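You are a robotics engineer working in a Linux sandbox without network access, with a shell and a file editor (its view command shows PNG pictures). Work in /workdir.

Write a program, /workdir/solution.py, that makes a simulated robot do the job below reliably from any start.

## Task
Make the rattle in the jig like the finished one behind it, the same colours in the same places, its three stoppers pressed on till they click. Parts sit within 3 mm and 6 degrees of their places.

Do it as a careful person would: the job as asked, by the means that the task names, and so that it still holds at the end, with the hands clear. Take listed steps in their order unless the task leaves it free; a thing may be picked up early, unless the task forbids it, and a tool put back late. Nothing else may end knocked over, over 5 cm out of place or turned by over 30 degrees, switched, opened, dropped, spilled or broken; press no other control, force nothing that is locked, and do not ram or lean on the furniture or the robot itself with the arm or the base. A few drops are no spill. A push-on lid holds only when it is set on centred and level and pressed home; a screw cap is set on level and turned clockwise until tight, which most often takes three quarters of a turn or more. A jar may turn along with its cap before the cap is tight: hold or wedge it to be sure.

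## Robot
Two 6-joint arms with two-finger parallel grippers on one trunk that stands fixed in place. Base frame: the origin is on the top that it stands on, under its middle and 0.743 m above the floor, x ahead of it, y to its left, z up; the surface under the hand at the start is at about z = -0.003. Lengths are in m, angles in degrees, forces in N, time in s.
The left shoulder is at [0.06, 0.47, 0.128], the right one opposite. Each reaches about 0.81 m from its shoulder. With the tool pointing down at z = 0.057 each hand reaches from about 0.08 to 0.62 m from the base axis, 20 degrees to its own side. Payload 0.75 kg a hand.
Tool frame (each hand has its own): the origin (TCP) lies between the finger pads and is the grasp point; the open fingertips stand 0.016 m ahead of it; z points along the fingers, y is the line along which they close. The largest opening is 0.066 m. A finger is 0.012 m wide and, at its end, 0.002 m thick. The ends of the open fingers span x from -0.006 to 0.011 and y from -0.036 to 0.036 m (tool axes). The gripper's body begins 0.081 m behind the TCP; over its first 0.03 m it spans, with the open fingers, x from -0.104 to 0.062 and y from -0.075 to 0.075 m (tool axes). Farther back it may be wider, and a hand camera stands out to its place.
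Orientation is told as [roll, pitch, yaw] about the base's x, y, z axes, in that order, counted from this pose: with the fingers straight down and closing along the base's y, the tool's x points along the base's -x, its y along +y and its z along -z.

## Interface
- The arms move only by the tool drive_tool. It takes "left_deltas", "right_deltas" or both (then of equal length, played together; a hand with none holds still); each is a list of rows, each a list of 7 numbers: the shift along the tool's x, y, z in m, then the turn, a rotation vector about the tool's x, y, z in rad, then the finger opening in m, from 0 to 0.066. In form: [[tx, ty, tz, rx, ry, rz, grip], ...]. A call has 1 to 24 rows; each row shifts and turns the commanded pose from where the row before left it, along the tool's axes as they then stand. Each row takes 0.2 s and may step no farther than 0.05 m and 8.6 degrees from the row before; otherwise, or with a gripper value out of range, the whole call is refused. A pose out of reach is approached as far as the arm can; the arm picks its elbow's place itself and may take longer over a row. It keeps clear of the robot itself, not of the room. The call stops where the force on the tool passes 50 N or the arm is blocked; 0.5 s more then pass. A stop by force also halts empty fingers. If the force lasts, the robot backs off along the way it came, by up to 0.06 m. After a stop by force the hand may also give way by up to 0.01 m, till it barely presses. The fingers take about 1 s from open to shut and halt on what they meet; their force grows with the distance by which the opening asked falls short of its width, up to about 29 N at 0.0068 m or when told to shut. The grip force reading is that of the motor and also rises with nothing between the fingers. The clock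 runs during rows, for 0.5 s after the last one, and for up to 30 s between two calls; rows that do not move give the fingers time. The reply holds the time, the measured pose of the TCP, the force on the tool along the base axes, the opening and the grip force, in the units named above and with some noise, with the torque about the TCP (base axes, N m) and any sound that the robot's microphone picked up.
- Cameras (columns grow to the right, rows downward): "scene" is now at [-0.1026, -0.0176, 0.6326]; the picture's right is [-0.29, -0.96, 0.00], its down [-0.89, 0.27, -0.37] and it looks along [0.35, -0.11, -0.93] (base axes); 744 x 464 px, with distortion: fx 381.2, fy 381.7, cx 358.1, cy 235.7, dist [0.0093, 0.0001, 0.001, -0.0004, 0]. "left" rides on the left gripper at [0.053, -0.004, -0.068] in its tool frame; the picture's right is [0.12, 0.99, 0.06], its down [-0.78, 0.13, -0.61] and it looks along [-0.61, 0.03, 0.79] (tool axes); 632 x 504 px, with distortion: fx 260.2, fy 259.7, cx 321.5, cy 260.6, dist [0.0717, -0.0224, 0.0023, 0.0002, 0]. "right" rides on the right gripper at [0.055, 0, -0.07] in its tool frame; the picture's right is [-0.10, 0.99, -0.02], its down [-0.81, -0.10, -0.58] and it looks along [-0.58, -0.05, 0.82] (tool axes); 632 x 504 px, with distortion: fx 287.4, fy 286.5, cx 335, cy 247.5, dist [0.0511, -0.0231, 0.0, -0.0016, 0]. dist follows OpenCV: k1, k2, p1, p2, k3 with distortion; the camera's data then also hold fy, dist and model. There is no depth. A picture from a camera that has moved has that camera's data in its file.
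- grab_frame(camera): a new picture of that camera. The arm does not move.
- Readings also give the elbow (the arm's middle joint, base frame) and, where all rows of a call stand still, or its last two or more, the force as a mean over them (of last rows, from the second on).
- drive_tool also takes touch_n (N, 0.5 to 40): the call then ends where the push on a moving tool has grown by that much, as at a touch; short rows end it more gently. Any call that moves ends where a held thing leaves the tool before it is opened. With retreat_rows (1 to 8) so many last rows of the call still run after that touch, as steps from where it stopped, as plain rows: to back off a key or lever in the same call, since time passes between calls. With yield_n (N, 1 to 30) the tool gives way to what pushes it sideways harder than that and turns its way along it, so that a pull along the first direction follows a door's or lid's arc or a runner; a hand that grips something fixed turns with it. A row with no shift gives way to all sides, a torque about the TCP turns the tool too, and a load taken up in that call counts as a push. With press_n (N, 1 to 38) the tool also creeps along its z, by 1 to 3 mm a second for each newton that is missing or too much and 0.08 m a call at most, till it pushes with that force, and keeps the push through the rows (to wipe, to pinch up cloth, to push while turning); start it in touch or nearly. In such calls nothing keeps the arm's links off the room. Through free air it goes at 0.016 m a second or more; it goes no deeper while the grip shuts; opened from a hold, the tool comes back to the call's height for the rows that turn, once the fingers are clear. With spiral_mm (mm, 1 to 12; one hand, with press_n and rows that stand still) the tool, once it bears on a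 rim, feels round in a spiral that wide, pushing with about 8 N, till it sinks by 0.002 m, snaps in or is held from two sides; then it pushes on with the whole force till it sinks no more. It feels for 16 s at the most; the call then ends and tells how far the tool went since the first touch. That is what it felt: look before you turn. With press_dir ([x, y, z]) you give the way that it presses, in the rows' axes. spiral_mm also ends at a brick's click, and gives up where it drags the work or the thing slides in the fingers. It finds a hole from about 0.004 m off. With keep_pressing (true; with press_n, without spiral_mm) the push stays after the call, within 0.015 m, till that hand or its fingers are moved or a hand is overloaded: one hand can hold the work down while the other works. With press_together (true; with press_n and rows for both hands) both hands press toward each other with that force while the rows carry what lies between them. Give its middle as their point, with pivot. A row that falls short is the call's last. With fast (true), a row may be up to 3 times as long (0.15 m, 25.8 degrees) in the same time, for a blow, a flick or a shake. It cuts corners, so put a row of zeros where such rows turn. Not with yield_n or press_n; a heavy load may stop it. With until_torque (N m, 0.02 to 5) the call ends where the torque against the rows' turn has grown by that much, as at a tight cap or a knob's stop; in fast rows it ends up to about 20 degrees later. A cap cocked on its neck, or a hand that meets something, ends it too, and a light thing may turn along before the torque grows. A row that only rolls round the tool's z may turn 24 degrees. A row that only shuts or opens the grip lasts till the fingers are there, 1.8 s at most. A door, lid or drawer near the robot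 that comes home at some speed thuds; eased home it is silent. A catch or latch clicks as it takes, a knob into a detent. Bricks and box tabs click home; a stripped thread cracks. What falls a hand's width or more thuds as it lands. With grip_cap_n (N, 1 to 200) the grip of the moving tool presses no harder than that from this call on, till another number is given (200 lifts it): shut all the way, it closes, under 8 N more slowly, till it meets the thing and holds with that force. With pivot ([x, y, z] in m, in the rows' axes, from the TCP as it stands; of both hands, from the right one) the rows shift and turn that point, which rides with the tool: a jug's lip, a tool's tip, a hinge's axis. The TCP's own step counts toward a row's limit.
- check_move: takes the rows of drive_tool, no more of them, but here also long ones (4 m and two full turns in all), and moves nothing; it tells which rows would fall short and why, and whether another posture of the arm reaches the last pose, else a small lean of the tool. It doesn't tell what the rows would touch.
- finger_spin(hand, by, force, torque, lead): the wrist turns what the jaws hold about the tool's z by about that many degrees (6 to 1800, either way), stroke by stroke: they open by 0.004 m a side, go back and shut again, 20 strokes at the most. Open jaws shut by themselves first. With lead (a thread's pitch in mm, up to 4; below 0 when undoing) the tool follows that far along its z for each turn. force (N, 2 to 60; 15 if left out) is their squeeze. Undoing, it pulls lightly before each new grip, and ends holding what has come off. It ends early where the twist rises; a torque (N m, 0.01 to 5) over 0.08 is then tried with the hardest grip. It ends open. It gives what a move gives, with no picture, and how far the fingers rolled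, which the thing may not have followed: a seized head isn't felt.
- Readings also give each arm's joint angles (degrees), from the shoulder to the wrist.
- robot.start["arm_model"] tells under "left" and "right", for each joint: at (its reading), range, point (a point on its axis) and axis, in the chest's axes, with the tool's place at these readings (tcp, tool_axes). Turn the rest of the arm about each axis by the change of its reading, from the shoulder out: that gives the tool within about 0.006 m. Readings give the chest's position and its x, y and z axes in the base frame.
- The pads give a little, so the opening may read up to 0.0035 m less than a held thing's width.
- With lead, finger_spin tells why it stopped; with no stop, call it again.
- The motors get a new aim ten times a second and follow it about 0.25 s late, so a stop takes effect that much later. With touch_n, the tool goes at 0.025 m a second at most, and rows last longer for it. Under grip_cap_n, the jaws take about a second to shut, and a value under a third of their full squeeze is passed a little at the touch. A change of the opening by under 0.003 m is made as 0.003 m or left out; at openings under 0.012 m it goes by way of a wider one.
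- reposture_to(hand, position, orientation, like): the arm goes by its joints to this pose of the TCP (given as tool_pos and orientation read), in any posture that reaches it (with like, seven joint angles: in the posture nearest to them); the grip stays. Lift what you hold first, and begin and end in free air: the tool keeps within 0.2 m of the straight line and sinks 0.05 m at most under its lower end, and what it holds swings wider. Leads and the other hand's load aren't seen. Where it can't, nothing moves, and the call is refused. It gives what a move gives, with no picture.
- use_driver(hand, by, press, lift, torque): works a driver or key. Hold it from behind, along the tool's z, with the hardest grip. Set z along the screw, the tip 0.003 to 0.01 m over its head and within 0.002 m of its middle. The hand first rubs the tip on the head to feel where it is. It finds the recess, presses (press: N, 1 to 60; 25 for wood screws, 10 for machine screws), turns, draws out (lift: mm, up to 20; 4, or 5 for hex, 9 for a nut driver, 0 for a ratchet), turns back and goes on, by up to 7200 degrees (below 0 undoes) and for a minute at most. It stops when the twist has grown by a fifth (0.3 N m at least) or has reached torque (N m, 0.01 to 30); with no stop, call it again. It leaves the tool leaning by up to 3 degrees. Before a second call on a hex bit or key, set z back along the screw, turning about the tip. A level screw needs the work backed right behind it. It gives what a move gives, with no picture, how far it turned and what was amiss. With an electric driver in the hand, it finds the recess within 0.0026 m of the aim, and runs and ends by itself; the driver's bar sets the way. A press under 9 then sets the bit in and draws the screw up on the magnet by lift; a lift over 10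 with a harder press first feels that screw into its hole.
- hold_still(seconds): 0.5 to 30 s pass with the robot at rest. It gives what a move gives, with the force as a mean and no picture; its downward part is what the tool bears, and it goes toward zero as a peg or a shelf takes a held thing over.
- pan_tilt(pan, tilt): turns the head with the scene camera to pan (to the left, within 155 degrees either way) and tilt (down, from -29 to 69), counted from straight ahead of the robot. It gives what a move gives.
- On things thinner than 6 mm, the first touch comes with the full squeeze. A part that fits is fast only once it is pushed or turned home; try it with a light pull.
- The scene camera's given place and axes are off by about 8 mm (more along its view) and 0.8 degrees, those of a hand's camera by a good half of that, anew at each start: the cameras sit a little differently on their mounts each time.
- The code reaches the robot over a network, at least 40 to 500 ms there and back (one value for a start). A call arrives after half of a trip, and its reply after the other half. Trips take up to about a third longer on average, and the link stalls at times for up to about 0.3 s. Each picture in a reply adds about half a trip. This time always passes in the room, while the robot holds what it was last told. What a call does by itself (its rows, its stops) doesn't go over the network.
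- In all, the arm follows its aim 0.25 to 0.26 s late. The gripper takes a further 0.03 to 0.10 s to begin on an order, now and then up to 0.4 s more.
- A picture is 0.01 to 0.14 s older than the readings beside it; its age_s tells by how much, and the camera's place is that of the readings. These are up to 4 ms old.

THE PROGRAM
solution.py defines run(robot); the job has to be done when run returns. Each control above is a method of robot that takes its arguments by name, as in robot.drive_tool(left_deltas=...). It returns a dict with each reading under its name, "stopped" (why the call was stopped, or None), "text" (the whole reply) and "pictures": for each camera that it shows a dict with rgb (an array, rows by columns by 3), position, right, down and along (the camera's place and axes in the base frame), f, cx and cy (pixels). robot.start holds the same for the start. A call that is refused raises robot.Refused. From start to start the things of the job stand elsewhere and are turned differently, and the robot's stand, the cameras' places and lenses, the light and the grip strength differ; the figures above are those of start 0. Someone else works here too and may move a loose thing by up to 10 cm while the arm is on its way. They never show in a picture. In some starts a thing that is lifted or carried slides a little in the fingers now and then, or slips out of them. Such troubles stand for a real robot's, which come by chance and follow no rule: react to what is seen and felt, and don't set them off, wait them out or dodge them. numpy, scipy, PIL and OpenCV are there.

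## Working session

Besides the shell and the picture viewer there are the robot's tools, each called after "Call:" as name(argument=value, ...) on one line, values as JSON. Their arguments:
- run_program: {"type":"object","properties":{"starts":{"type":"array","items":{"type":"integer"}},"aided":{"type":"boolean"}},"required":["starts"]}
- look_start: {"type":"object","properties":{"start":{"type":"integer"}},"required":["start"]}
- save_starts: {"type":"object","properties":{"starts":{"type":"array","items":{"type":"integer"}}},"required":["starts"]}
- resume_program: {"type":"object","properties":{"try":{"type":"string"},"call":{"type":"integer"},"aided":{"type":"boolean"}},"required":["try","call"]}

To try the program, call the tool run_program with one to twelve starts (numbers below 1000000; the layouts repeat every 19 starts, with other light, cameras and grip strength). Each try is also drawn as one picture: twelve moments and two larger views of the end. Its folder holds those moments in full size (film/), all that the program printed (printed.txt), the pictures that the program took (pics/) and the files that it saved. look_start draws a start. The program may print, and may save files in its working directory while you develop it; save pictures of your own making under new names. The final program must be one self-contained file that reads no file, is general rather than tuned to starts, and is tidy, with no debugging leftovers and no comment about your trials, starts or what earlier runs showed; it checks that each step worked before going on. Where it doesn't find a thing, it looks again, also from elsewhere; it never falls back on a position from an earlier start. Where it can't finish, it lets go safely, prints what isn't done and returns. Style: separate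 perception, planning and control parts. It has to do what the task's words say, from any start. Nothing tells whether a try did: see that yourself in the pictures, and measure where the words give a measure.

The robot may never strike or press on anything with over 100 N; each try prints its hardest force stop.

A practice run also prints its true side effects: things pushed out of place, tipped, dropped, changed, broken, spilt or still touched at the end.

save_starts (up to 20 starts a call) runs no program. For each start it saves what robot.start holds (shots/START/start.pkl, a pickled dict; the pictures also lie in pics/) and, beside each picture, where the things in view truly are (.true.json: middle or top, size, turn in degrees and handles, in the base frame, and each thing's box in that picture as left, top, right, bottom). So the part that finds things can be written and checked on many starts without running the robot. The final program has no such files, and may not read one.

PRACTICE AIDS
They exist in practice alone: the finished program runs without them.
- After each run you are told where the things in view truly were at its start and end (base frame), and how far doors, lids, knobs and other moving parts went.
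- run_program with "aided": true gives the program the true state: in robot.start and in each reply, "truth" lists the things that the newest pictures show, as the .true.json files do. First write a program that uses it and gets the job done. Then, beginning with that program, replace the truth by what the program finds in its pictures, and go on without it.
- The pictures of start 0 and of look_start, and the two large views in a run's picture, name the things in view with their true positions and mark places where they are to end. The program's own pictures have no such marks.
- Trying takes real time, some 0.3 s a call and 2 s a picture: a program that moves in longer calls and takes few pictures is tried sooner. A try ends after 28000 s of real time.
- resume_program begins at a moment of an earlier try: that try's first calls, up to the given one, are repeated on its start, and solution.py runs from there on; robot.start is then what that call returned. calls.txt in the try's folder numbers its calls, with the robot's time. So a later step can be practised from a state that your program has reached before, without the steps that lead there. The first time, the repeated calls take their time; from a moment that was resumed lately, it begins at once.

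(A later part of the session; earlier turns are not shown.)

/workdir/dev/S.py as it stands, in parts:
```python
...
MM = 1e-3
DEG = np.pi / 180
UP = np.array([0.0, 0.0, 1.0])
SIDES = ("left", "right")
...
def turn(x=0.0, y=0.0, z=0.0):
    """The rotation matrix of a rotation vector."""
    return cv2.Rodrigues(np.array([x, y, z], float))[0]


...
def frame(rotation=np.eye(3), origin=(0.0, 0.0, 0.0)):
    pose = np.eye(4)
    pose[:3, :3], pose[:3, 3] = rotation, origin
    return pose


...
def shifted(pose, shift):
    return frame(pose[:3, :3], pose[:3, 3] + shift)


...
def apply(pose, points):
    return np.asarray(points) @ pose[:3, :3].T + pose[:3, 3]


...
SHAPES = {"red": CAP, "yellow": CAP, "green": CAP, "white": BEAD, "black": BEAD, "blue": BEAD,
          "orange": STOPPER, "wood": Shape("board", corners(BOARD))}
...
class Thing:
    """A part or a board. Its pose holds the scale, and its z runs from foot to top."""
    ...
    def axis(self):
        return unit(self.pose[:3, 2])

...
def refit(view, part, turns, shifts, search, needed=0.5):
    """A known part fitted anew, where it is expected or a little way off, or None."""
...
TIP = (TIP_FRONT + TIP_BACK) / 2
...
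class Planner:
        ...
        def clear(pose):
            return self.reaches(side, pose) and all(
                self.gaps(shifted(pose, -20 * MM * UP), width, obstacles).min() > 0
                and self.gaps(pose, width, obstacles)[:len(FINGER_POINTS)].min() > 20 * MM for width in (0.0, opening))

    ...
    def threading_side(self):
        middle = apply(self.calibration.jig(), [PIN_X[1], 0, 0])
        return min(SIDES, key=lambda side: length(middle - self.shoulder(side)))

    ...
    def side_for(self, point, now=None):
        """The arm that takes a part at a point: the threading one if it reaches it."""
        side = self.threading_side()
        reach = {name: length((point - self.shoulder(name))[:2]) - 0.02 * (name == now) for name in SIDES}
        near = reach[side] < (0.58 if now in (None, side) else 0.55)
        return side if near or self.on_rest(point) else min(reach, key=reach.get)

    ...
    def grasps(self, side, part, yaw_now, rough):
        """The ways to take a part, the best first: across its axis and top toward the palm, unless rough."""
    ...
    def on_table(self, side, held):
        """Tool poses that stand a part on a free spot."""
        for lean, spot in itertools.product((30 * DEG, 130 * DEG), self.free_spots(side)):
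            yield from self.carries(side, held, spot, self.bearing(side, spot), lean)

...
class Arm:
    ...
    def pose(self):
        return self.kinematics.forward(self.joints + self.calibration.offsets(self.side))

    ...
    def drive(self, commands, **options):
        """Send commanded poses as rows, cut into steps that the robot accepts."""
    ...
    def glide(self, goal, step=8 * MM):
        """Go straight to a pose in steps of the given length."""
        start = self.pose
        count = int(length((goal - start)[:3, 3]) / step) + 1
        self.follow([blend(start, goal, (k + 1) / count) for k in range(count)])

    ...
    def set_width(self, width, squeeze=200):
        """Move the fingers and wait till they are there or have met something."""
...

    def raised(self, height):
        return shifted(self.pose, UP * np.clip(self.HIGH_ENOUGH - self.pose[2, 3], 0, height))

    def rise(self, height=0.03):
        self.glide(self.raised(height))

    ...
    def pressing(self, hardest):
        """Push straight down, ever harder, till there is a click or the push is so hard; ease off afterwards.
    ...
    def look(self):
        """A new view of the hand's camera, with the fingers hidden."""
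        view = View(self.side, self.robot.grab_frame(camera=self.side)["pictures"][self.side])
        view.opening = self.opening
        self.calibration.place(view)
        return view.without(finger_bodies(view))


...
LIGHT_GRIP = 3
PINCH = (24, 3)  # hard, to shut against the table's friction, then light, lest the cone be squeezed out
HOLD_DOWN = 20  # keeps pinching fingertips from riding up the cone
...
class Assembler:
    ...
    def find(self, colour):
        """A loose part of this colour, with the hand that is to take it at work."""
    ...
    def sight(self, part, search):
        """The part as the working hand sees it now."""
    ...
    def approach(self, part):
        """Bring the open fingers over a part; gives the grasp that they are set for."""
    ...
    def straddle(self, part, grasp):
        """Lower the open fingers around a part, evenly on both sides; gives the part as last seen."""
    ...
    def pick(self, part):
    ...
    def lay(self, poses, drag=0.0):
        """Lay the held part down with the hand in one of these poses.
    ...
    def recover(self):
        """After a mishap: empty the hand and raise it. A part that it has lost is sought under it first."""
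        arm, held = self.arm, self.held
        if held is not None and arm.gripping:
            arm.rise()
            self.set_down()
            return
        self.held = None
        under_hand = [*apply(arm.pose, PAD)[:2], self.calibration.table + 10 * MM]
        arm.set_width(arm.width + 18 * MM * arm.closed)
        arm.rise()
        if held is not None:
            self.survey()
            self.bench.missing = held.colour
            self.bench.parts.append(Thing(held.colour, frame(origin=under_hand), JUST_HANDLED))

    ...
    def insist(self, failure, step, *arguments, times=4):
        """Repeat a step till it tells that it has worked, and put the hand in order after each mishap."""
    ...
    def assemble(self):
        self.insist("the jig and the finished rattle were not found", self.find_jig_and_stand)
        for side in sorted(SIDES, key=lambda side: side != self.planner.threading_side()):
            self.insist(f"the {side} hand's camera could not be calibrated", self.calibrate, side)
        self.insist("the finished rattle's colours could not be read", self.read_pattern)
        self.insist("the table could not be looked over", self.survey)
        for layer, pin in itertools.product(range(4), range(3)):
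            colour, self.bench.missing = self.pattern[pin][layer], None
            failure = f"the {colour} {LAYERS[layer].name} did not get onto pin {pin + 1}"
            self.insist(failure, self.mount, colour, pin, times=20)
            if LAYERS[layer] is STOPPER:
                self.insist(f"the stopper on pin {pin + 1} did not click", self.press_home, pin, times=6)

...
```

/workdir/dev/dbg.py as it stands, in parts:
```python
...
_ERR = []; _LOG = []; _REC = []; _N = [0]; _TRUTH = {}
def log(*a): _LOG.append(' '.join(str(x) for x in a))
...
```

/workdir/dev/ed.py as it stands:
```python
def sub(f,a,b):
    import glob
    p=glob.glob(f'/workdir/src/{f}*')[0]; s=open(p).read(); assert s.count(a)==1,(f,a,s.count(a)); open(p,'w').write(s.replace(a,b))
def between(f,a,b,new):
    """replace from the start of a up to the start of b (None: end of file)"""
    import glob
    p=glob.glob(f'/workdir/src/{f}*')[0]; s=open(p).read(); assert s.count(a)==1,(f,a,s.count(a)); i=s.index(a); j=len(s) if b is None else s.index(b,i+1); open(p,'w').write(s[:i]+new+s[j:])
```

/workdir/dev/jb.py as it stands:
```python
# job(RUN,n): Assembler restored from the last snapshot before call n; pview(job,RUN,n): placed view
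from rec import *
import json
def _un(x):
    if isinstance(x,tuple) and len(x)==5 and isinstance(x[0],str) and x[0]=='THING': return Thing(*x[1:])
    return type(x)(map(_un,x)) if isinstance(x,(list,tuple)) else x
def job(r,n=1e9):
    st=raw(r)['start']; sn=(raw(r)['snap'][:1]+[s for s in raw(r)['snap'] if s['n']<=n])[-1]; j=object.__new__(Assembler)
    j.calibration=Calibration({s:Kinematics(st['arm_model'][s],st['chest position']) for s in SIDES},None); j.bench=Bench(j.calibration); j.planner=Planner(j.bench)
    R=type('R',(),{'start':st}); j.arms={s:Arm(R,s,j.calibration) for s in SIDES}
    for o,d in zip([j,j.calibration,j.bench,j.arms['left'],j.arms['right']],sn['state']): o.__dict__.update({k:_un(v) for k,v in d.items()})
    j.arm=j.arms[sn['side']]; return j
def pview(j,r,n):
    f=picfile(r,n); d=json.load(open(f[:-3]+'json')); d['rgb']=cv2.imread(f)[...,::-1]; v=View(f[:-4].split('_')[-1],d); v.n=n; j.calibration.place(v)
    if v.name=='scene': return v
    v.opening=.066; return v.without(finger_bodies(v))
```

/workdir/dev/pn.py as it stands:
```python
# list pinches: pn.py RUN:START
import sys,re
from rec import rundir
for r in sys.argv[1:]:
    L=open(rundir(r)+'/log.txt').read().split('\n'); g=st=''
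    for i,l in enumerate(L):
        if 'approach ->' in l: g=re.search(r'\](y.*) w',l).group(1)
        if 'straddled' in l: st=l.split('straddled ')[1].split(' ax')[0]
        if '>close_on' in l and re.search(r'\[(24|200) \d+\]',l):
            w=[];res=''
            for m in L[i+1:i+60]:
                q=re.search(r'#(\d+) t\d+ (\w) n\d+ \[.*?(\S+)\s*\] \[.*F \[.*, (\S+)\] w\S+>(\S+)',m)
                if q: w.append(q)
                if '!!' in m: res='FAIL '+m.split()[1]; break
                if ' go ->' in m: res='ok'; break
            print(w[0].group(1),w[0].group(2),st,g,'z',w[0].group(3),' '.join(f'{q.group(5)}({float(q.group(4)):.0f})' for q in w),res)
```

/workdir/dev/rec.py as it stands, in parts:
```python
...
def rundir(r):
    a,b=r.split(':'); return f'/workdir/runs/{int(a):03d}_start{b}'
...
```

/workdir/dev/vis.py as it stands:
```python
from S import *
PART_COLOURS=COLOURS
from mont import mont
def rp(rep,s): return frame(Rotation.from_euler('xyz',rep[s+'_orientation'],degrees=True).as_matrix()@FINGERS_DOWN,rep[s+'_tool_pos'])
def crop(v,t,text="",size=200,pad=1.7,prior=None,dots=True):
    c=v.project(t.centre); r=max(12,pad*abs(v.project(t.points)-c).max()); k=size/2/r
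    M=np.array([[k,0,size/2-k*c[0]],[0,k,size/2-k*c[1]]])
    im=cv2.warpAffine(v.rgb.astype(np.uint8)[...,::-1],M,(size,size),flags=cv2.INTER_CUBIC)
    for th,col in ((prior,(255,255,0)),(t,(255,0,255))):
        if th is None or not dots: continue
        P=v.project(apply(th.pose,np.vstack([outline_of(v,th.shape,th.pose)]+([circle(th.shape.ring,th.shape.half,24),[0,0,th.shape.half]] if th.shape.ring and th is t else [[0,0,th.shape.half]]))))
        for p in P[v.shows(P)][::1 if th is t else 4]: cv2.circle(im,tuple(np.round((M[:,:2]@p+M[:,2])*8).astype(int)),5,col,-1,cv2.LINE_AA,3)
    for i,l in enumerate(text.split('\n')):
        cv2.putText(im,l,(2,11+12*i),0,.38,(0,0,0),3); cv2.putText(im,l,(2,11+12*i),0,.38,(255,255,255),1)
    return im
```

```bash
cd /workdir/dev; grep -E "straddled|  held|!!" ../runs/047_start93/log.txt | cut -c1-75 | head -90 | awk '{$1=$1};1' | sed -e 's/ ax.*//' | paste -sd' ' | sed 's/straddled/\n/g'; python3 pn.py 44:83 45:83 43:83; grep -h -o " s[01]\.[0-9]* " ../runs/045_start83/log.txt | tail -1;  grep -h -o " s[01]\.[0-9]* " ../runs/047_start93/log.txt | tail -1
```

```text
 red [ 0.1 0.5 -5.8] held <red [ 2.1 0.2 10.3] !! go Mishap('stopped in row 13 (left hand): the held thing left the tool; 
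 red [-0.4 0. -0.3] held <red [ 3.7 0.2 14.2] 
 red [ 1.9 -0.5 -2.9] !! pick Mishap('stopped in row 4 (right hand): the held thing left the tool 
 red [ 0.4 0.1 -2.9] !! pick Mishap('stopped in row 4 (right hand): the held thing left the tool 
 red [-0.1 -0.2 -3.1] !! pick Mishap('stopped in row 4 (right hand): the held thing left the tool 
 red [-0.5 -0.3 -3. ] held <red [ 2. -0.4 12.8] held <red [ 1.9 -0.4 12.9] held <red [ 1.9 -0.4 12.9] held <red [ 1.9 -0.4 12.8] 
 green [ 0.8 -0.1 -2.8] !! pick Mishap('stopped in row 4 (left hand): the held thing left the tool; 
 green [ 0.6 0.3 -3. ] !! pick Mishap('stopped in row 4 (left hand): the held thing left the tool; 
 green [-0.1 -0.5 -2.9] !! pick Mishap('stopped in row 4 (left hand): the held thing left the tool; 
 green [ 0.3 -0.7 -3. ] !! pick Mishap('stopped in row 4 (left hand): the held thing left the tool; 
 green [ 0.7 -0.3 -7.2] !! close_on Mishap('the fingers have not closed squarely on the part') 
 green [-0.7 -0. -7.5] held <green [ 2. -0.1 8.2] 
 green [ 0.6 0.2 -5. ] held <green [ 3.7 -0.4 11.6] held <green [ 3.8 -0.4 11.6] held <green [ 3.8 -0.4 11.5] held <green [ 3.8 -0.3 11.5] 
 yellow [ 0.2 0.1 -7.1] held <yellow [ 3.4 -0.1 8.3] 
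 yellow [-0.8 -0.6 -7.4] held <yellow [ 1.9 -0.3 8. ] held <yellow [ 1.9 -0.3 8. ] held <yellow [ 1.9 -0.3 7.9] held <yellow [ 1.9 -0.3 7.9] 
 white [ 0.2 -0.2 -5.6] held <white [ 2.9 -0. 10. ] held <white [3. 0.1 9.8] held <white [3.2 0.2 9.6] held <white [3.4 0.2 9.4] 
 black [-0.9 -0.4 -5.1] held <black [ 3.1 0. 10.8] held <black [ 3.2 0.1 10.7] held <black [ 2.6 0. 11. ] held <black [ 2.5 -0.1 11.4] 
 blue [-0.3 -0.5 -6.2] held <blue [3.9 0.3 9. ] held <blue [3.8 0.2 9. ] held <blue [3.7 0.2 9.1] held <blue [4.2 0. 9.9] 
 yellow [-0.7 0.2 -6.9] held <yellow [ 1.2 -0. 8.8] 
 yellow [-0.8 -0.5 -7.8] held <yellow [ 2.8 -0.4 8.4] held <yellow [ 2.8 -0.4 8.5] held <yellow [ 2.7 -0.4 8.5] held <yellow [ 2.7 -0.4 8.5] 
 red [ 0. 0.1 -7. ] held <red [ 2.5 -0.1 9.1] 
 red [ 0.5 1.1 -6.5] held <red [ 3.4 -0.4 7.8] held <red [ 3.5 -0.4 7.7] held <red [ 3.5 -0.3 7.7] held <red [ 3.5 -0.4 7.7] 
 green [ 1.7 -1. -2.5] !! pick Mishap('stopped in row 4 (left hand): the held thing left the tool; 
 green [ 0.2 2. -2.8] held <green [ 4.1 -0.1 13.1] 
 green [ 0.1 0.3 -6.1] held <green [ 3.8 -0.4 12.6] !! go Mishap('stopped in row 17 (right hand): the held thing left the tool; 
 green [ 0. -0.4 -2.4] !! pick Mishap('stopped in row 4 (right hand): the held thing left the tool 
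 green [ 0.7 -0.9 -2.4] !! pick Mishap('stopped in row 3 (right hand): the held thing left the tool 
 green [-0.7 0.1 -1.9] held <green [ 0.7 -0.4 13.2] !! go Mishap('stopped in row 5 (right hand): the held thing left the tool; 
 green [-1.2 1.3 0.8] !! close_on Mishap('the fingers have not closed squarely on the part') 
 green [ 3. -1.7 -1.6] !! close_on Mishap('the fingers have not closed squarely on the part') 
 green [-2.9 0.6 0.3] !! pick Mishap('stopped in row 4 (right hand): the held thing left the tool 
 green [-1.9 0.2 0.6]
534 r yellow [ 1.   0.8 -2.5] y-227t[0. 0.] z 14.7 31.2/23.9(4) FAIL close_on
551 r yellow [-0.5  0.1 -2.5] y6t[0. 0.] z 14.6 32.8/25.3(22) 32.8/25.5(23) 33.6/5.9(25) 33.6/6.2(14) 25.8/0.0(0) FAIL pick
576 r yellow [ 0.3  0.3 -3. ] y-159t[0. 0.] z 14.7 31.2/22.1(1) FAIL close_on
593 r yellow [ 0.3 -0.7 -2.4] y-62t[0. 0.] z 14.3 32.2/25.0(18) 32.2/25.0(20) 32.8/5.6(19) 32.8/6.0(12) 31.4/4.3(-8) 31.4/4.5(4) ok
70 r green [-0.7  0.4 -3.4] y-175t[0. 0.] z 14.9 32.8/25.4(24) 32.8/25.4(25) 33.2/5.5(17) 33.4/5.9(14) 24.8/0.1(-2) FAIL pick
98 r green [ 1.2  0.2 -3.2] y-212t[0. 0.] z 14.8 31.2/25.2(23) 31.2/24.9(24) 31.8/5.1(21) 31.8/5.8(6) 32.0/6.4(-8) 26.8/0.0(-1) FAIL go
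 s1.071 
 s1.080 
```

```bash
cd /workdir/dev
cat > t95.py <<'E'
import glob,re
for f in sorted(glob.glob('/workdir/runs/0[2-4]*/log.txt')):
    L=open(f).read().split('\n')
    for i,l in enumerate(L):
        m=re.search(r'approach -> .*t\[\s*(\S+)\s+(\S+?)\s*\] w\d+ c(\S+)>',l)
        if m and float(m.group(3))>95 and abs(float(m.group(1)))+abs(float(m.group(2)))>3 and '47_start93' not in f:
            res=next((x for x in L[i+1:] if '!!' in x or ' go ->' in x),'')
            print(f.split('/')[3],m.groups(),res.strip()[:60])
E
python3 t95.py; cat > t96.py <<'E'
from jb import *
j=job('47:93',1000); b=j.bench; b.parts=[p for p in b.parts if p.colour=='orange' and p.score>2]
s=j.calibration.scale
for col in ('green','black'):
  for x in (-.1,.0,.12):
    for gap in (0,.01,.02,.03,.05,.07):
        sh=SHAPES[col]
        p=Thing(col,frame(np.eye(3)*s,apply(b.stand,[x,-.046-sh.radius*s-gap,sh.half*s])),4)
        side=j.planner.side_for(p.centre); o=[]
        for rough in (False,True):
            g=j.planner.grasps(side,p,0,rough); o.append((len(g), g and int(np.degrees(np.arccos(-g[0].pose[2,2])))))
        print(col,x,gap,side,o)
E
python3 t96.py
```

```text
020_start5 ('-19.6', '18.4', '124.7') go -> [ 249.8 -127.    38.4]y-270t[  0.  -38.7]  0.5s
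020_start5 ('-13.6', '16.6', '125.5') !! pick Mishap('stopped in row 1 (right hand): the force on 
020_start5 ('31.9', '-3.2', '123.1') !! pick Mishap('stopped in row 1 (right hand): the force on 
020_start5 ('-24.5', '-11.1', '124.9') go -> [ 249.9 -127.4   40.7]y90t[ -0.4 -39.1]  0.5s
020_start5 ('-20.5', '-6.2', '125.5') go -> [ 250.  -127.5   40.2]y90t[ -0.8 -39.6]  0.5s
020_start5 ('-16.9', '27.2', '123.9') !! pick Mishap('stopped in row 1 (right hand): the force on 
020_start5 ('11.3', '30.', '123.6') !! pick Mishap('stopped in row 7 (right hand): the force on 
020_start5 ('-17.1', '20.8', '124.5') !! pick Mishap('stopped in row 1 (right hand): the force on 
020_start5 ('31.9', '-3.2', '122.0') !! pick Mishap('stopped in row 1 (right hand): the force on 
020_start5 ('-25.7', '-7.8', '124.7') go -> [ 250.  -127.4   41.1]y90t[ -0.7 -39.1]  0.6s
020_start5 ('-29.2', '-13.2', '123.9') go -> [ 249.8 -126.6   40.8]y90t[ -0.2 -38.6]  0.6s
020_start5 ('11.3', '30.', '123.0') !! pick Mishap('stopped in row 7 (right hand): the force on 
020_start5 ('-16.9', '27.2', '123.5') !! pick Mishap('stopped in row 1 (right hand): the force on 
020_start5 ('31.2', '-7.3', '122.9') go -> [ 250.2 -127.4   40.8]y90t[ -1.1 -39. ]  0.5s
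020_start5 ('31.9', '-3.2', '122.3') !! pick Mishap('stopped in row 1 (right hand): the force on 
020_start5 ('5.2', '-31.6', '122.6') go -> [ 250.  -126.8   40.1]y90t[ -0.6 -38.9]  0.6s
020_start5 ('5.2', '-31.6', '123.5') go -> [ 250.  -126.7   39.8]y90t[ -0.6 -38.6]  0.5s
020_start5 ('5.2', '-31.6', '122.9') go -> [ 252.8 -131.1   43. ]y86t[ -9.5 -37. ]  0.5s
020_start5 ('5.2', '-31.6', '122.7') go -> [ 252.  -129.7   43.4]y76t[ -7.1 -37.7]  0.5s
021_start12 ('-7.9', '-1.', '102.7') go -> [297.  -30.1  41.4]y-83t[-0.8  7.1]  0.0s
025_start4 ('26.9', '-0.2', '105.8') go -> [269.1  14.5  84.3]y1t[0.3 2.8]  0.1s
027_start105 ('11.8', '-9.', '95.2') go -> [477.8 190.9  35.7]y55t[-19.3 -29.3]  0.5s
030_start40 ('-1.3', '14.8', '96.1') go -> [203.4 -10.1  32.9]y-119t[19.9 30.1]  0.5s
030_start45 ('-7.7', '12.6', '100.8') go -> [ 298.2 -127.9   96.4]y6t[ 3.2 -0.7]  0.1s
030_start52 ('-21.4', '-1.6', '106.1') go -> [ 303.2 -119.2   91.3]y4t[-5.9 -0.8]  0.1s
043_start83 ('-21.2', '3.5', '102.6') go -> [270.4  49.4  47.4]y-84t[-3.1 21.1]  0.0s
043_start83 ('14.4', '-3.7', '101.2') go -> [ 299.6 -129.7   99.2]y6t[-1.9  1.3]  0.1s
green -0.1 0 left [(10, 40), (10, 40)]
green -0.1 0.01 left [(12, 28), (12, 40)]
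green -0.1 0.02 left [(18, 22), (18, 34)]
green -0.1 0.03 left [(36, 14), (36, 27)]
green -0.1 0.05 left [(54, 0), (54, 21)]
green -0.1 0.07 left [(208, 0), (208, 14)]
green 0.0 0 right [(4, 40), (4, 40)]
green 0.0 0.01 right [(6, 27), (6, 40)]
green 0.0 0.02 right [(6, 34), (6, 34)]
green 0.0 0.03 right [(18, 14), (18, 27)]
green 0.0 0.05 right [(32, 0), (32, 21)]
green 0.0 0.07 right [(215, 0), (215, 14)]
green 0.12 0 right [(10, 40), (10, 40)]
green 0.12 0.01 right [(10, 28), (10, 40)]
green 0.12 0.02 right [(10, 22), (10, 34)]
green 0.12 0.03 right [(23, 14), (23, 27)]
green 0.12 0.05 right [(48, 0), (48, 21)]
green 0.12 0.07 right [(226, 0), (226, 14)]
black -0.1 0 left [(2, 45), (20, 45)]
black -0.1 0.01 left [(14, 40), (48, 45)]
black -0.1 0.02 left [(14, 28), (56, 40)]
black -0.1 0.03 left [(34, 22), (96, 34)]
black -0.1 0.05 left [(66, 14), (166, 27)]
black -0.1 0.07 left [(164, 0), (366, 21)]
black 0.0 0 right [(0, []), (16, 45)]
black 0.0 0.01 right [(6, 40), (28, 40)]
black 0.0 0.02 right [(6, 34), (18, 40)]
black 0.0 0.03 right [(6, 34), (32, 34)]
black 0.0 0.05 right [(20, 21), (92, 27)]
black 0.0 0.07 right [(170, 0), (392, 14)]
black 0.12 0 right [(2, 45), (20, 45)]
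black 0.12 0.01 right [(10, 40), (32, 40)]
black 0.12 0.02 right [(16, 28), (32, 40)]
black 0.12 0.03 right [(14, 22), (39, 34)]
black 0.12 0.05 right [(36, 14), (114, 27)]
black 0.12 0.07 right [(194, 0), (486, 14)]
```

```bash
cd /workdir/dev; for d in ../runs/0{25,30,32,37,39,43,47}_*; do echo -n "${d##*start}:$(grep -h -o " s[01]\.[0-9]* " $d/log.txt | tail -1 | tr -d ' s') "; done; cat build.py
cat > exp9.py <<'E'
# experiment: flat pinch variants
VARIANTS = dict(c={}, h=dict(hold=34), l=dict(sq=(24, 1)), m=dict(sq=(24,)), n=dict(sq=(8, 2), hold=-50), r=dict(roll=0.8), q=dict(roll=-0.8), o=dict(again=1), f=dict(fast=1))
def _assemble(self):
    self.insist("jig", self.find_jig_and_stand)
    for side in sorted(SIDES, key=lambda side: side != self.planner.threading_side()):
        self.insist("cal", self.calibrate, side)
    self.insist("survey", self.survey)
    rng = np.random.default_rng(int(self.robot.start["pictures"]["scene"]["rgb"].sum()) % 99991)
    def first():
        self.pick(self.find("green")); self.lay(self.planner.on_table(self.arm.side, self.held)); return True
    self.insist("first", first, times=9)
    part = self.find("green"); arm = self.arm
    for v in "".join(VARIANTS) * 6:
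        V = VARIANTS[v]; stage = 0
        self.setbacks = int(rng.integers(3))
        try:
            if part is None: self.tried = []; part = self.find("green"); arm = self.arm
            if part.axis[2] < 0.95: return
            grasp = self.approach(part)
            if 'roll' in V: grasp.pose = grasp.pose @ frame(origin=TIP) @ frame(turn(x=V['roll'] * DEG)) @ frame(origin=-TIP)
            near = self.straddle(part, grasp)
            with arm.pressing(V.get('hold', 20)):
                if 'again' in V:
                    arm.set_width(2 * part.radius - 7 * MM, 24); w = arm.opening
                    arm.set_width(w + 3 * MM); arm.set_width(w - 0.5 * MM)
                else:
                    for sq in V.get('sq', PINCH): arm.set_width(2 * part.radius - 7 * MM, sq)
            low = arm.pose
            arm.glide(shifted(low, UP * 6 * MM), 0.04 if 'fast' in V else 2 * MM); stage = 1
            arm.drive([arm.command] * 15); stage = 2
            seen = refit(arm.look(), replace(near, pose=shifted(near.pose, (arm.pose - low)[:3, 3])), 4 * DEG, [MM, MM, 4 * MM], 6 * MM)
            why = 'ok' if seen and (seen.centre - near.centre)[2] > 0.6 * (arm.pose - low)[2, 3] else 'stay'
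            arm.glide(shifted(low, UP * MM), 2 * MM)
        except Mishap as e:
            why = 'force' if 'force' in str(e) else 'left' if 'left the' in str(e) else 'other'
        log('TRIAL', v, stage, why, _N[0]); _ERR.clear()
        try:
            arm.set_width(2 * part.radius + 14 * MM); arm.rise(0.02)
            part.pose = self.sight(part, 10 * MM).pose
        except Mishap: part = None
Assembler.assemble = _assemble
Assembler.set_down = lambda self: self.lay(self.planner.on_table(self.arm.side, self.held))
E
```

```text
105:0.957 106:1.023 114:1.017 118:0.953 120:0.986 31:0.932 36:1.073 4:0.950 38:1.018 40:0.960 41:0.978 45:1.078 46:0.976 51:1.029 52:1.032 54:1.062 58:0.972 63:0.988 66:0.932 67:0.962 69:0.933 72:0.937 74:1.079 75:0.952 203:1.033 219:0.959 220:1.022 226:1.078 229:0.967 233:0.999 238:0.958 239:1.021 106:1.022 203:1.033 219:0.958 229:0.969 233:1.002 238:0.958 239:1.021 4:0.949 76:1.016 77:0.972 78:0.960 79:0.978 80:0.954 81:1.000 82:0.987 83:1.077 87:1.024 92:1.062 93:1.080 94:0.952 95:1.016 96:0.972 97:0.961 98:0.978 import sys,glob,os
os.chdir('/workdir')
src='\n\n'.join(open(f).read() for f in sorted(glob.glob('src/*.py')))
open('dev/S.py','w').write(src)
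if len(sys.argv)>1:
    extra=''.join('\n\n'+open(f'dev/{a}.py').read() for a in sys.argv[1:] if a!='final')
    open('solution.py','w').write(src+extra)
print(src.count('\n'),'lines')
```

```bash
cd /workdir; python3 dev/build.py dbg exp9
```

```text
1921 lines
```

Call:
run_program(starts=[93,83,74,45], aided=true)

```text
start 93: the program ran to its end; ended at 1963 s after 1264 calls; force stops 0; side effects: none; picture: runs/048_start93/film.png
truly, at the start (base frame, m): red bottle top middle [0.279, 0.281, 0.021], turned 133.0 degrees; white bead middle [0.47, -0.37, 0.016], turned 32.0 degrees; yellow bottle top middle [0.309, 0.223, 0.021], turned 111.0 degrees; green bottle top middle [0.244, 0.191, 0.021], turned -50.0 degrees; black bead middle [0.206, -0.144, 0.003], turned -58.0 degrees; red bottle top middle [0.339, 0.162, 0.021], turned 101.0 degrees; yellow bottle top middle [0.215, 0.252, 0.021], turned -94.0 degrees; blue bead middle [0.328, -0.26, 0.014], turned 80.0 degrees; green bottle top middle [0.276, 0.132, 0.021], turned -65.0 degrees; stopper middle [0.441, -0.321, 0.016], turned 161.0 degrees; stopper middle [0.404, -0.444, 0.016], turned -118.0 degrees; stopper middle [0.502, -0.431, 0.016], turned -55.0 degrees; bottle top board middle [0.277, 0.207, 0.008], turned -64.0 degrees; finished rattle middle [0.519, -0.072, 0.103], turned -85.0 degrees; rattle stick middle [0.29, -0.091, 0.034], turned -85.0 degrees; bead board middle [0.424, -0.385, 0.004], turned -66.0 degrees
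truly, at the end (base frame, m): red bottle top middle [0.279, 0.281, 0.021], turned 133.0 degrees; white bead middle [0.47, -0.37, 0.016], turned 32.0 degrees; yellow bottle top middle [0.309, 0.223, 0.021], turned 111.0 degrees; green bottle top middle [0.244, 0.191, 0.021], turned -50.0 degrees; black bead middle [0.206, -0.144, 0.003], turned -58.0 degrees; red bottle top middle [0.339, 0.162, 0.021], turned 101.0 degrees; yellow bottle top middle [0.215, 0.252, 0.021], turned -94.0 degrees; blue bead middle [0.328, -0.26, 0.014], turned 80.0 degrees; green bottle top middle [0.173, 0.015, -0.002], turned -86.0 degrees; stopper middle [0.441, -0.321, 0.016], turned 161.0 degrees; stopper middle [0.404, -0.444, 0.016], turned -118.0 degrees; stopper middle [0.502, -0.431, 0.016], turned -55.0 degrees; bead board middle [0.424, -0.385, 0.004], turned -66.0 degrees; bottle top board middle [0.277, 0.207, 0.008], turned -64.0 degrees; rattle stick middle [0.29, -0.091, 0.034], turned -85.0 degrees
calls 1264 cpu 67 filled [0, 0, 0]

start 83: the program ran to its end; ended at 872 s after 595 calls; force stops 3, the hardest at 55 N; side effects: the hand isn't clear of rattle; picture: runs/048_start83/film.png
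truly, at the start (base frame, m): red bottle top middle [0.112, 0.239, 0.024], turned -113.0 degrees; white bead middle [0.35, -0.125, 0.006], turned -59.0 degrees; yellow bottle top middle [0.156, 0.364, 0.024], turned -113.0 degrees; green bottle top middle [0.135, 0.301, 0.024], turned 58.0 degrees; black bead middle [0.217, -0.254, 0.006], turned 167.0 degrees; red bottle top middle [0.221, 0.341, 0.024], turned 66.0 degrees; yellow bottle top middle [0.199, 0.276, 0.024], turned 85.0 degrees; blue bead middle [0.393, -0.095, 0.006], turned -44.0 degrees; green bottle top middle [0.178, 0.215, 0.024], turned 71.0 degrees; stopper middle [0.384, -0.193, 0.019], turned -33.0 degrees; stopper middle [0.446, -0.312, 0.019], turned 91.0 degrees; stopper middle [0.363, -0.436, 0.006], turned 112.0 degrees; bead board middle [0.385, -0.287, 0.007], turned -63.0 degrees; bottle top board middle [0.167, 0.289, 0.011], turned -109.0 degrees
truly, at the end (base frame, m): red bottle top middle [0.112, 0.239, 0.024], turned -113.0 degrees; white bead middle [0.35, -0.125, 0.006], turned -59.0 degrees; yellow bottle top middle [0.156, 0.365, 0.024], turned -113.0 degrees; green bottle top middle [0.135, 0.302, 0.024], turned 58.0 degrees; black bead middle [0.217, -0.254, 0.006], turned 167.0 degrees; red bottle top middle [0.22, 0.341, 0.024], turned 66.0 degrees; yellow bottle top middle [0.199, 0.276, 0.024], turned 84.0 degrees; blue bead middle [0.393, -0.095, 0.006], turned -44.0 degrees; green bottle top middle [0.06, -0.018, 0.001], turned 68.0 degrees; stopper middle [0.384, -0.193, 0.019], turned -33.0 degrees; stopper middle [0.446, -0.312, 0.019], turned 91.0 degrees; stopper middle [0.363, -0.436, 0.006], turned 112.0 degrees; rattle stick middle [0.276, -0.013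, 0.037], turned -85.0 degrees; bottle top board middle [0.167, 0.289, 0.011], turned -109.0 degrees; bead board middle [0.385, -0.287, 0.007], turned -63.0 degrees; finished rattle middle [0.505, 0.008, 0.106], turned -85.0 degrees
Not done: 'NoneType' object has no attribute 'radius'. The three pins hold [0, 0, 0] of their 4 parts each.
Not done: the hands could not be drawn back. The three pins hold [0, 0, 0] of their 4 parts each.
calls 595 cpu 109 filled [0, 0, 0] 589go 591recover 593recover 595recover

start 74: the program ran to its end; ended at 1616 s after 1298 calls; force stops 0; side effects: none; picture: runs/048_start74/film.png
truly, at the start (base frame, m): red bottle top middle [0.279, 0.281, 0.021], turned 133.0 degrees; white bead middle [0.47, -0.37, 0.016], turned 32.0 degrees; yellow bottle top middle [0.309, 0.223, 0.021], turned 111.0 degrees; green bottle top middle [0.244, 0.191, 0.021], turned -50.0 degrees; black bead middle [0.206, -0.144, 0.003], turned -58.0 degrees; red bottle top middle [0.339, 0.162, 0.021], turned 101.0 degrees; yellow bottle top middle [0.215, 0.252, 0.021], turned -94.0 degrees; blue bead middle [0.328, -0.26, 0.014], turned 80.0 degrees; green bottle top middle [0.276, 0.132, 0.021], turned -65.0 degrees; stopper middle [0.441, -0.321, 0.016], turned 161.0 degrees; stopper middle [0.404, -0.444, 0.016], turned -118.0 degrees; stopper middle [0.502, -0.431, 0.016], turned -55.0 degrees; rattle stick middle [0.29, -0.091, 0.034], turned -85.0 degrees; bottle top board middle [0.277, 0.207, 0.008], turned -64.0 degrees; finished rattle middle [0.519, -0.072, 0.103], turned -85.0 degrees; bead board middle [0.424, -0.385, 0.004], turned -66.0 degrees
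truly, at the end (base frame, m): red bottle top middle [0.279, 0.281, 0.021], turned 133.0 degrees; white bead middle [0.47, -0.37, 0.016], turned 32.0 degrees; yellow bottle top middle [0.309, 0.223, 0.021], turned 111.0 degrees; green bottle top middle [0.244, 0.191, 0.021], turned -50.0 degrees; black bead middle [0.206, -0.144, 0.003], turned -58.0 degrees; red bottle top middle [0.339, 0.162, 0.021], turned 101.0 degrees; yellow bottle top middle [0.215, 0.252, 0.021], turned -94.0 degrees; blue bead middle [0.328, -0.26, 0.014], turned 80.0 degrees; green bottle top middle [0.204, 0.022, -0.002], turned -62.0 degrees; stopper middle [0.441, -0.321, 0.016], turned 161.0 degrees; stopper middle [0.404, -0.444, 0.016], turned -118.0 degrees; stopper middle [0.502, -0.431, 0.016], turned -55.0 degrees; bead board middle [0.424, -0.385, 0.004], turned -66.0 degrees; bottle top board middle [0.277, 0.207, 0.008], turned -64.0 degrees; rattle stick middle [0.29, -0.091, 0.034], turned -85.0 degrees
calls 1298 cpu 71 filled [0, 0, 0]

start 45: the program ran to its end; ended at 1636 s after 1273 calls; force stops 1, the hardest at 50 N; side effects: none; picture: runs/048_start45/film.png
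truly, at the start (base frame, m): red bottle top middle [0.112, 0.239, 0.024], turned -113.0 degrees; white bead middle [0.35, -0.125, 0.006], turned -59.0 degrees; yellow bottle top middle [0.156, 0.364, 0.024], turned -113.0 degrees; green bottle top middle [0.135, 0.301, 0.024], turned 58.0 degrees; black bead middle [0.217, -0.254, 0.006], turned 167.0 degrees; red bottle top middle [0.221, 0.341, 0.024], turned 66.0 degrees; yellow bottle top middle [0.199, 0.276, 0.024], turned 85.0 degrees; blue bead middle [0.393, -0.095, 0.006], turned -44.0 degrees; green bottle top middle [0.178, 0.215, 0.024], turned 71.0 degrees; stopper middle [0.384, -0.193, 0.019], turned -33.0 degrees; stopper middle [0.446, -0.312, 0.019], turned 91.0 degrees; stopper middle [0.363, -0.436, 0.006], turned 112.0 degrees; bead board middle [0.385, -0.287, 0.007], turned -63.0 degrees; bottle top board middle [0.167, 0.289, 0.011], turned -109.0 degrees
truly, at the end (base frame, m): red bottle top middle [0.112, 0.239, 0.024], turned -113.0 degrees; white bead middle [0.35, -0.125, 0.006], turned -59.0 degrees; yellow bottle top middle [0.156, 0.364, 0.024], turned -113.0 degrees; green bottle top middle [0.135, 0.301, 0.024], turned 58.0 degrees; black bead middle [0.217, -0.254, 0.006], turned 167.0 degrees; red bottle top middle [0.221, 0.341, 0.024], turned 66.0 degrees; yellow bottle top middle [0.199, 0.276, 0.024], turned 85.0 degrees; blue bead middle [0.393, -0.095, 0.006], turned -44.0 degrees; green bottle top middle [0.18, -0.103, 0.001], turned -6.0 degrees; stopper middle [0.384, -0.193, 0.019], turned -33.0 degrees; stopper middle [0.446, -0.312, 0.019], turned 91.0 degrees; stopper middle [0.363, -0.436, 0.006], turned 112.0 degrees; bottle top board middle [0.167,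 0.289, 0.011], turned -109.0 degrees; bead board middle [0.385, -0.287, 0.007], turned -63.0 degrees
calls 1273 cpu 77 filled [0, 0, 0]
```

```bash
cd /workdir/dev; cat > tr.py <<'E'
import sys,glob,collections
for f in sorted(glob.glob(f'/workdir/runs/{int(sys.argv[1]):03d}_*/log.txt')):
    d=collections.defaultdict(str)
    for l in open(f):
        if l.startswith('TRIAL'):
            _,v,s,w,n=l.split()[:5]; d[v]+={'ok':'+','left':s,'stay':'s','force':'F','other':'?'}[w]
    print(f.split('/')[3],' '.join(f'{k}:{v}' for k,v in d.items()))
E
python3 tr.py 48; tail -22 ../runs/048_start83/log.txt | cut -c1-200
```

```text
048_start45 c:++++++ h:++++++ l:++++++ m:0+Fs0s n:s+++++ r:+s++++ q:++++++ o:++++++ f:+++++s
048_start74 c:++s+++ h:++++++ l:+++++0 m:00s00s n:++++1+ r:+++0++ q:+++0+1 o:++000+ f:+1++++
048_start83 c:s+0 h:FFs l:++s m:0sF n:++? r:++ q:++ o:?? f:+0
048_start93 c:002000 h:00s000 l:100s++ m:s0s001 n:s0s000 r:s100s1 q:0s00s0 o:000000 f:s0sss0
 inspect -> []  7.1s
 >inspect  [140.  304.   13.6]
  >go  
    #588 t865 r n24 [ 61.8 -20.7  19.6] [0.9, -45.3, 177.2] F [2.1, 1.7, -4.9] w66.0>66.0/0.1   {'right hand out of reach, approached as far as the arm can': "row 1 (row 1: the arm would meet the robo
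!! go NoWay('right hand out of reach, approached as far as the arm can')
TRIAL n 0 other 588
>withdraw 
 >go  
    #589 t866 r n24 [ 61.8 -20.7  19.6] [0.9, -45.3, 177.2] F [0.8, 2.7, -3.2] w66.0>66.0/0.2   {'right hand out of reach, approached as far as the arm can': "row 1 (row 1: the arm would meet the robo
!! go NoWay('right hand out of reach, approached as far as the arm can')
>recover 
    #590 t867 r n3 [ 61.8 -20.7  19.6] [0.9, -45.3, 177.2] F [0.8, 2.6, -4.1] w66.0>66.0/0.0 {'grip_cap_n': 200}  {'stops so far': '3, the hardest at 55 N'}
    #591 t868 r n4 [ 61.8 -20.7  19.6] [0.9, -45.3, 177.2] F [1.2, 1.8, -6.2] w66.0>66.0/0.1   {'right hand out of reach, approached as far as the arm can': "row 1 (row 1: the arm would meet the robot
!! recover NoWay('right hand out of reach, approached as far as the arm can')
>recover 
    #592 t869 r n3 [ 61.8 -20.7  19.6] [0.9, -45.3, 177.2] F [1.4, 1.9, -4.2] w66.0>66.0/0.0 {'grip_cap_n': 200}  {'stops so far': '3, the hardest at 55 N'}
    #593 t870 r n4 [ 61.8 -20.7  19.6] [0.9, -45.3, 177.2] F [0.6, 1.7, -4.0] w66.0>66.0/0.2   {'right hand out of reach, approached as far as the arm can': "row 1 (row 1: the arm would meet the robot
!! recover NoWay('right hand out of reach, approached as far as the arm can')
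>recover 
    #594 t871 r n3 [ 61.8 -20.7  19.6] [0.9, -45.3, 177.2] F [1.2, 1.5, -4.4] w66.0>66.0/0.1 {'grip_cap_n': 200}  {'stops so far': '3, the hardest at 55 N'}
    #595 t872 r n4 [ 61.8 -20.7  19.6] [0.9, -45.3, 177.2] F [0.7, 2.0, -4.9] w66.0>66.0/0.1   {'right hand out of reach, approached as far as the arm can': "row 1 (row 1: the arm would meet the robot
!! recover NoWay('right hand out of reach, approached as far as the arm can')
```

```bash
cd /workdir/dev; cat > t97.py <<'E'
import sys,re
from rec import rundir
L=open(rundir(sys.argv[1])+'/log.txt').read().split('\n'); w=[]
for l in L:
    if 'straddled' in l: w=[]
    q=re.search(r'F \[.*, (\S+)\] w(\S+)>(\S+)',l)
    if q and (w or 'grip_cap' in l): w.append(q.group(3)+f'({float(q.group(1)):.0f})')
    if l.startswith('TRIAL') and l.split()[1] in sys.argv[2]: print(l,*w)
E
python3 t97.py 48:93 ln; python3 t97.py 48:74 l; grep -m1 -B14 "#5[0-9][0-9] .*out of reach" ../runs/048_start83/log.txt | grep -v miss | cut -c1-420
```

```text
TRIAL l 1 left 130 31.6/19.3(23) 31.6/19.5(23) 32.2/3.2(24) 32.5/2.6(4) 26.1/2.7(-6) 26.1/2.8(2)
TRIAL n 2 stay 172 31.9/7.4(6) 31.9/7.0(6) 32.2/4.3(7) 32.2/4.5(7) 31.3/1.1(-1) 29.0/3.4(-6) 30.2/3.2(5)
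TRIAL l 0 left 325 31.6/18.9(20) 31.6/19.2(20) 32.2/3.8(20) 32.2/3.7(8) 24.4/0.0(4)
TRIAL n 0 left 360 31.6/7.1(7) 31.6/7.1(8) 31.9/2.7(5) 31.9/2.6(6) 29.3/3.1(2)
TRIAL l 0 left 536 31.6/18.9(18) 31.6/19.2(17) 32.2/4.0(16) 32.2/3.1(10) 29.3/3.5(2)
TRIAL n 2 stay 585 32.2/5.8(6) 32.2/5.9(7) 32.2/3.5(7) 32.2/3.5(7) 31.6/2.0(-6) 31.3/0.9(-7) 31.3/1.7(-0)
TRIAL l 2 stay 752 31.6/21.7(22) 31.6/22.1(23) 32.2/3.3(22) 32.2/3.7(8) 31.9/2.0(0) 31.6/1.0(-1) 31.6/0.8(-1)
TRIAL n 0 left 785 32.5/6.7(6) 32.2/5.5(6) 32.2/3.2(6) 32.2/3.2(6) 24.4/0.0(1)
TRIAL l 2 ok 949 31.6/18.9(19) 31.6/19.1(20) 32.2/3.2(26) 32.2/3.3(4) 32.2/3.8(-6) 32.2/3.4(-7) 32.2/3.6(4)
TRIAL n 0 left 986 30.7/8.1(6) 30.7/8.3(7) 30.7/3.4(7) 30.7/4.0(7) 27.0/0.0(1)
TRIAL l 2 ok 1142 31.6/21.5(21) 31.6/21.8(22) 32.5/4.0(23) 32.5/3.5(7) 32.5/3.1(-8) 32.5/3.2(-8) 32.5/3.3(-4)
TRIAL n 0 left 1181 32.2/7.3(7) 31.9/6.6(6) 32.2/3.8(7) 32.2/3.6(6) 24.4/0.1(2)
TRIAL l 2 ok 130 31.6/23.0(23) 31.6/22.9(23) 32.2/2.8(24) 32.2/3.5(12) 32.2/3.6(-9) 32.2/3.3(-8) 32.2/3.7(-4)
TRIAL l 2 ok 331 31.3/22.8(18) 31.3/23.2(18) 32.2/2.7(18) 32.2/3.9(12) 32.2/3.4(-7) 32.2/3.9(-7) 32.2/3.0(-1)
TRIAL l 2 ok 545 32.9/21.5(20) 32.9/21.7(20) 33.5/2.9(21) 33.8/3.4(14) 33.8/2.2(-6) 33.8/1.6(-7) 33.8/2.1(-2)
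TRIAL l 2 ok 756 31.3/21.8(22) 31.3/21.9(23) 31.9/3.3(23) 32.2/2.8(10) 32.2/3.1(-7) 32.2/3.3(-8) 32.2/3.5(-4)
TRIAL l 2 ok 968 31.9/21.9(20) 31.9/21.9(20) 32.5/4.2(20) 32.5/3.5(10) 32.2/2.1(-6) 32.2/2.2(-6) 32.2/2.0(-4)
TRIAL l 0 left 1157 32.2/23.3(21) 32.2/23.8(22) 32.9/2.8(15) 32.9/3.7(8) 31.0/3.5(1)
    #573 t834 r n3 [ 69.5 -18.4  17.7] [0.2, -45.9, 177.2] F [-0.9, -6.8, 5.8] w39.0>39.2/0.3 {'grip_cap_n': 200}  {'stops so far': '2, the hardest at 55 N'}
    #574 t835 r n4 [ 69.4 -18.   17.7] [-0.1, -45.6, 177.4] F [8.7, 2.3, 15.4] w39.0>38.2/0.1   {'stops so far': '2, the hardest at 55 N'}
>sight  <green [ 57.3 -18.7   2.3] ax[-0.5 -0.  57.3] q0.99> 0.004
 fit_thing view575 <green [ 57.3 -18.7   2.3] ax[-0.5 -0.  57.3] q0.99> -> <green [ 57.  -18.8   1.8] ax[-1.3  0.8 57.3] q0.92> 56/61 sw-0.30 0.0s
sight -> <green [ 57.  -18.8   1.8] ax[-1.3  0.8 57.3] q0.92>  0.0s
      straddled green [0.1 1.9 1.9] ax [-41.6  -0.9 -39.3]
    #576 t836 r n1 [ 69.7 -17.4  17.6] [-0.2, -45.5, 176.8] F [6.4, 4.5, 18.2] w39.0>39.8/2.1   {'stops so far': '2, the hardest at 55 N'}
    #577 t837 r n1 [ 69.7 -17.4  17.6] [-0.2, -45.5, 176.7] F [6.6, 3.9, 22.3] w39.0>39.8/2.1   {'stops so far': '2, the hardest at 55 N'}
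    #578 t839 r n3 [ 76.1 -17.5  18.1] [-0.6, -44.5, 176.2] F [3.5, -0.5, 1.3] w26.0>24.6/8.2 {'grip_cap_n': 24} stopped in row 2 (right hand): the force on the tool passed its limit at 50 N (the readings are from after the stop); the commanded pose is now the measured one {'stops so far': '3, the hardest at 55 N'}
    #579 t841 r n4 [ 73.3 -18.7  18. ] [-0.5, -44.8, 176.9] F [7.7, -4.4, 11.5] w26.0>27.2/7.3   {'stops so far': '3, the hardest at 55 N'}
TRIAL m 0 force 579
    #580 t843 r n3 [ 73.8 -18.1  18.1] [-0.7, -44.7, 177.0] F [2.9, 5.2, -0.2] w47.0>47.2/0.1 {'grip_cap_n': 200}  {'stops so far': '3, the hardest at 55 N'}
    #581 t844 r n3 [ 62.2 -21.   19.9] [0.9, -45.4, 177.2] F [-1.3, -4.8, -1.9] w47.0>47.2/0.1   {'right hand out of reach, approached as far as the arm can': "row 2 (row 2: the arm would meet the robot's body; short by 0.005 m and 0.0 degrees)", 'stops so far': '3, the hardest at 55 N'}
```

```bash
cd /workdir/dev; python3 - <<'E'
from ed import *
sub('60', 'PINCH = (24, 3)', 'PINCH = (24, 1)')
sub('60', 'self.mount, colour, pin, times=20)', 'self.mount, colour, pin, times=30)')
sub('50', '''    def raised(self, height):
        return shifted(self.pose, UP * np.clip(self.HIGH_ENOUGH - self.pose[2, 3], 0, height))
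''', '''    def raised(self, height, way=UP):
        return shifted(self.pose, way * np.clip(self.HIGH_ENOUGH - self.pose[2, 3], 0, height))
''')
sub('60', '''        arm.set_width(arm.width + 18 * MM * arm.closed)
        arm.rise()
''', '''        arm.set_width(arm.width + 18 * MM * arm.closed)
        arm.glide(arm.raised(0.03, -arm.pose[:3, 2]))
''')
E
cd ..; python3 dev/build.py dbg
```

```text
1921 lines
```

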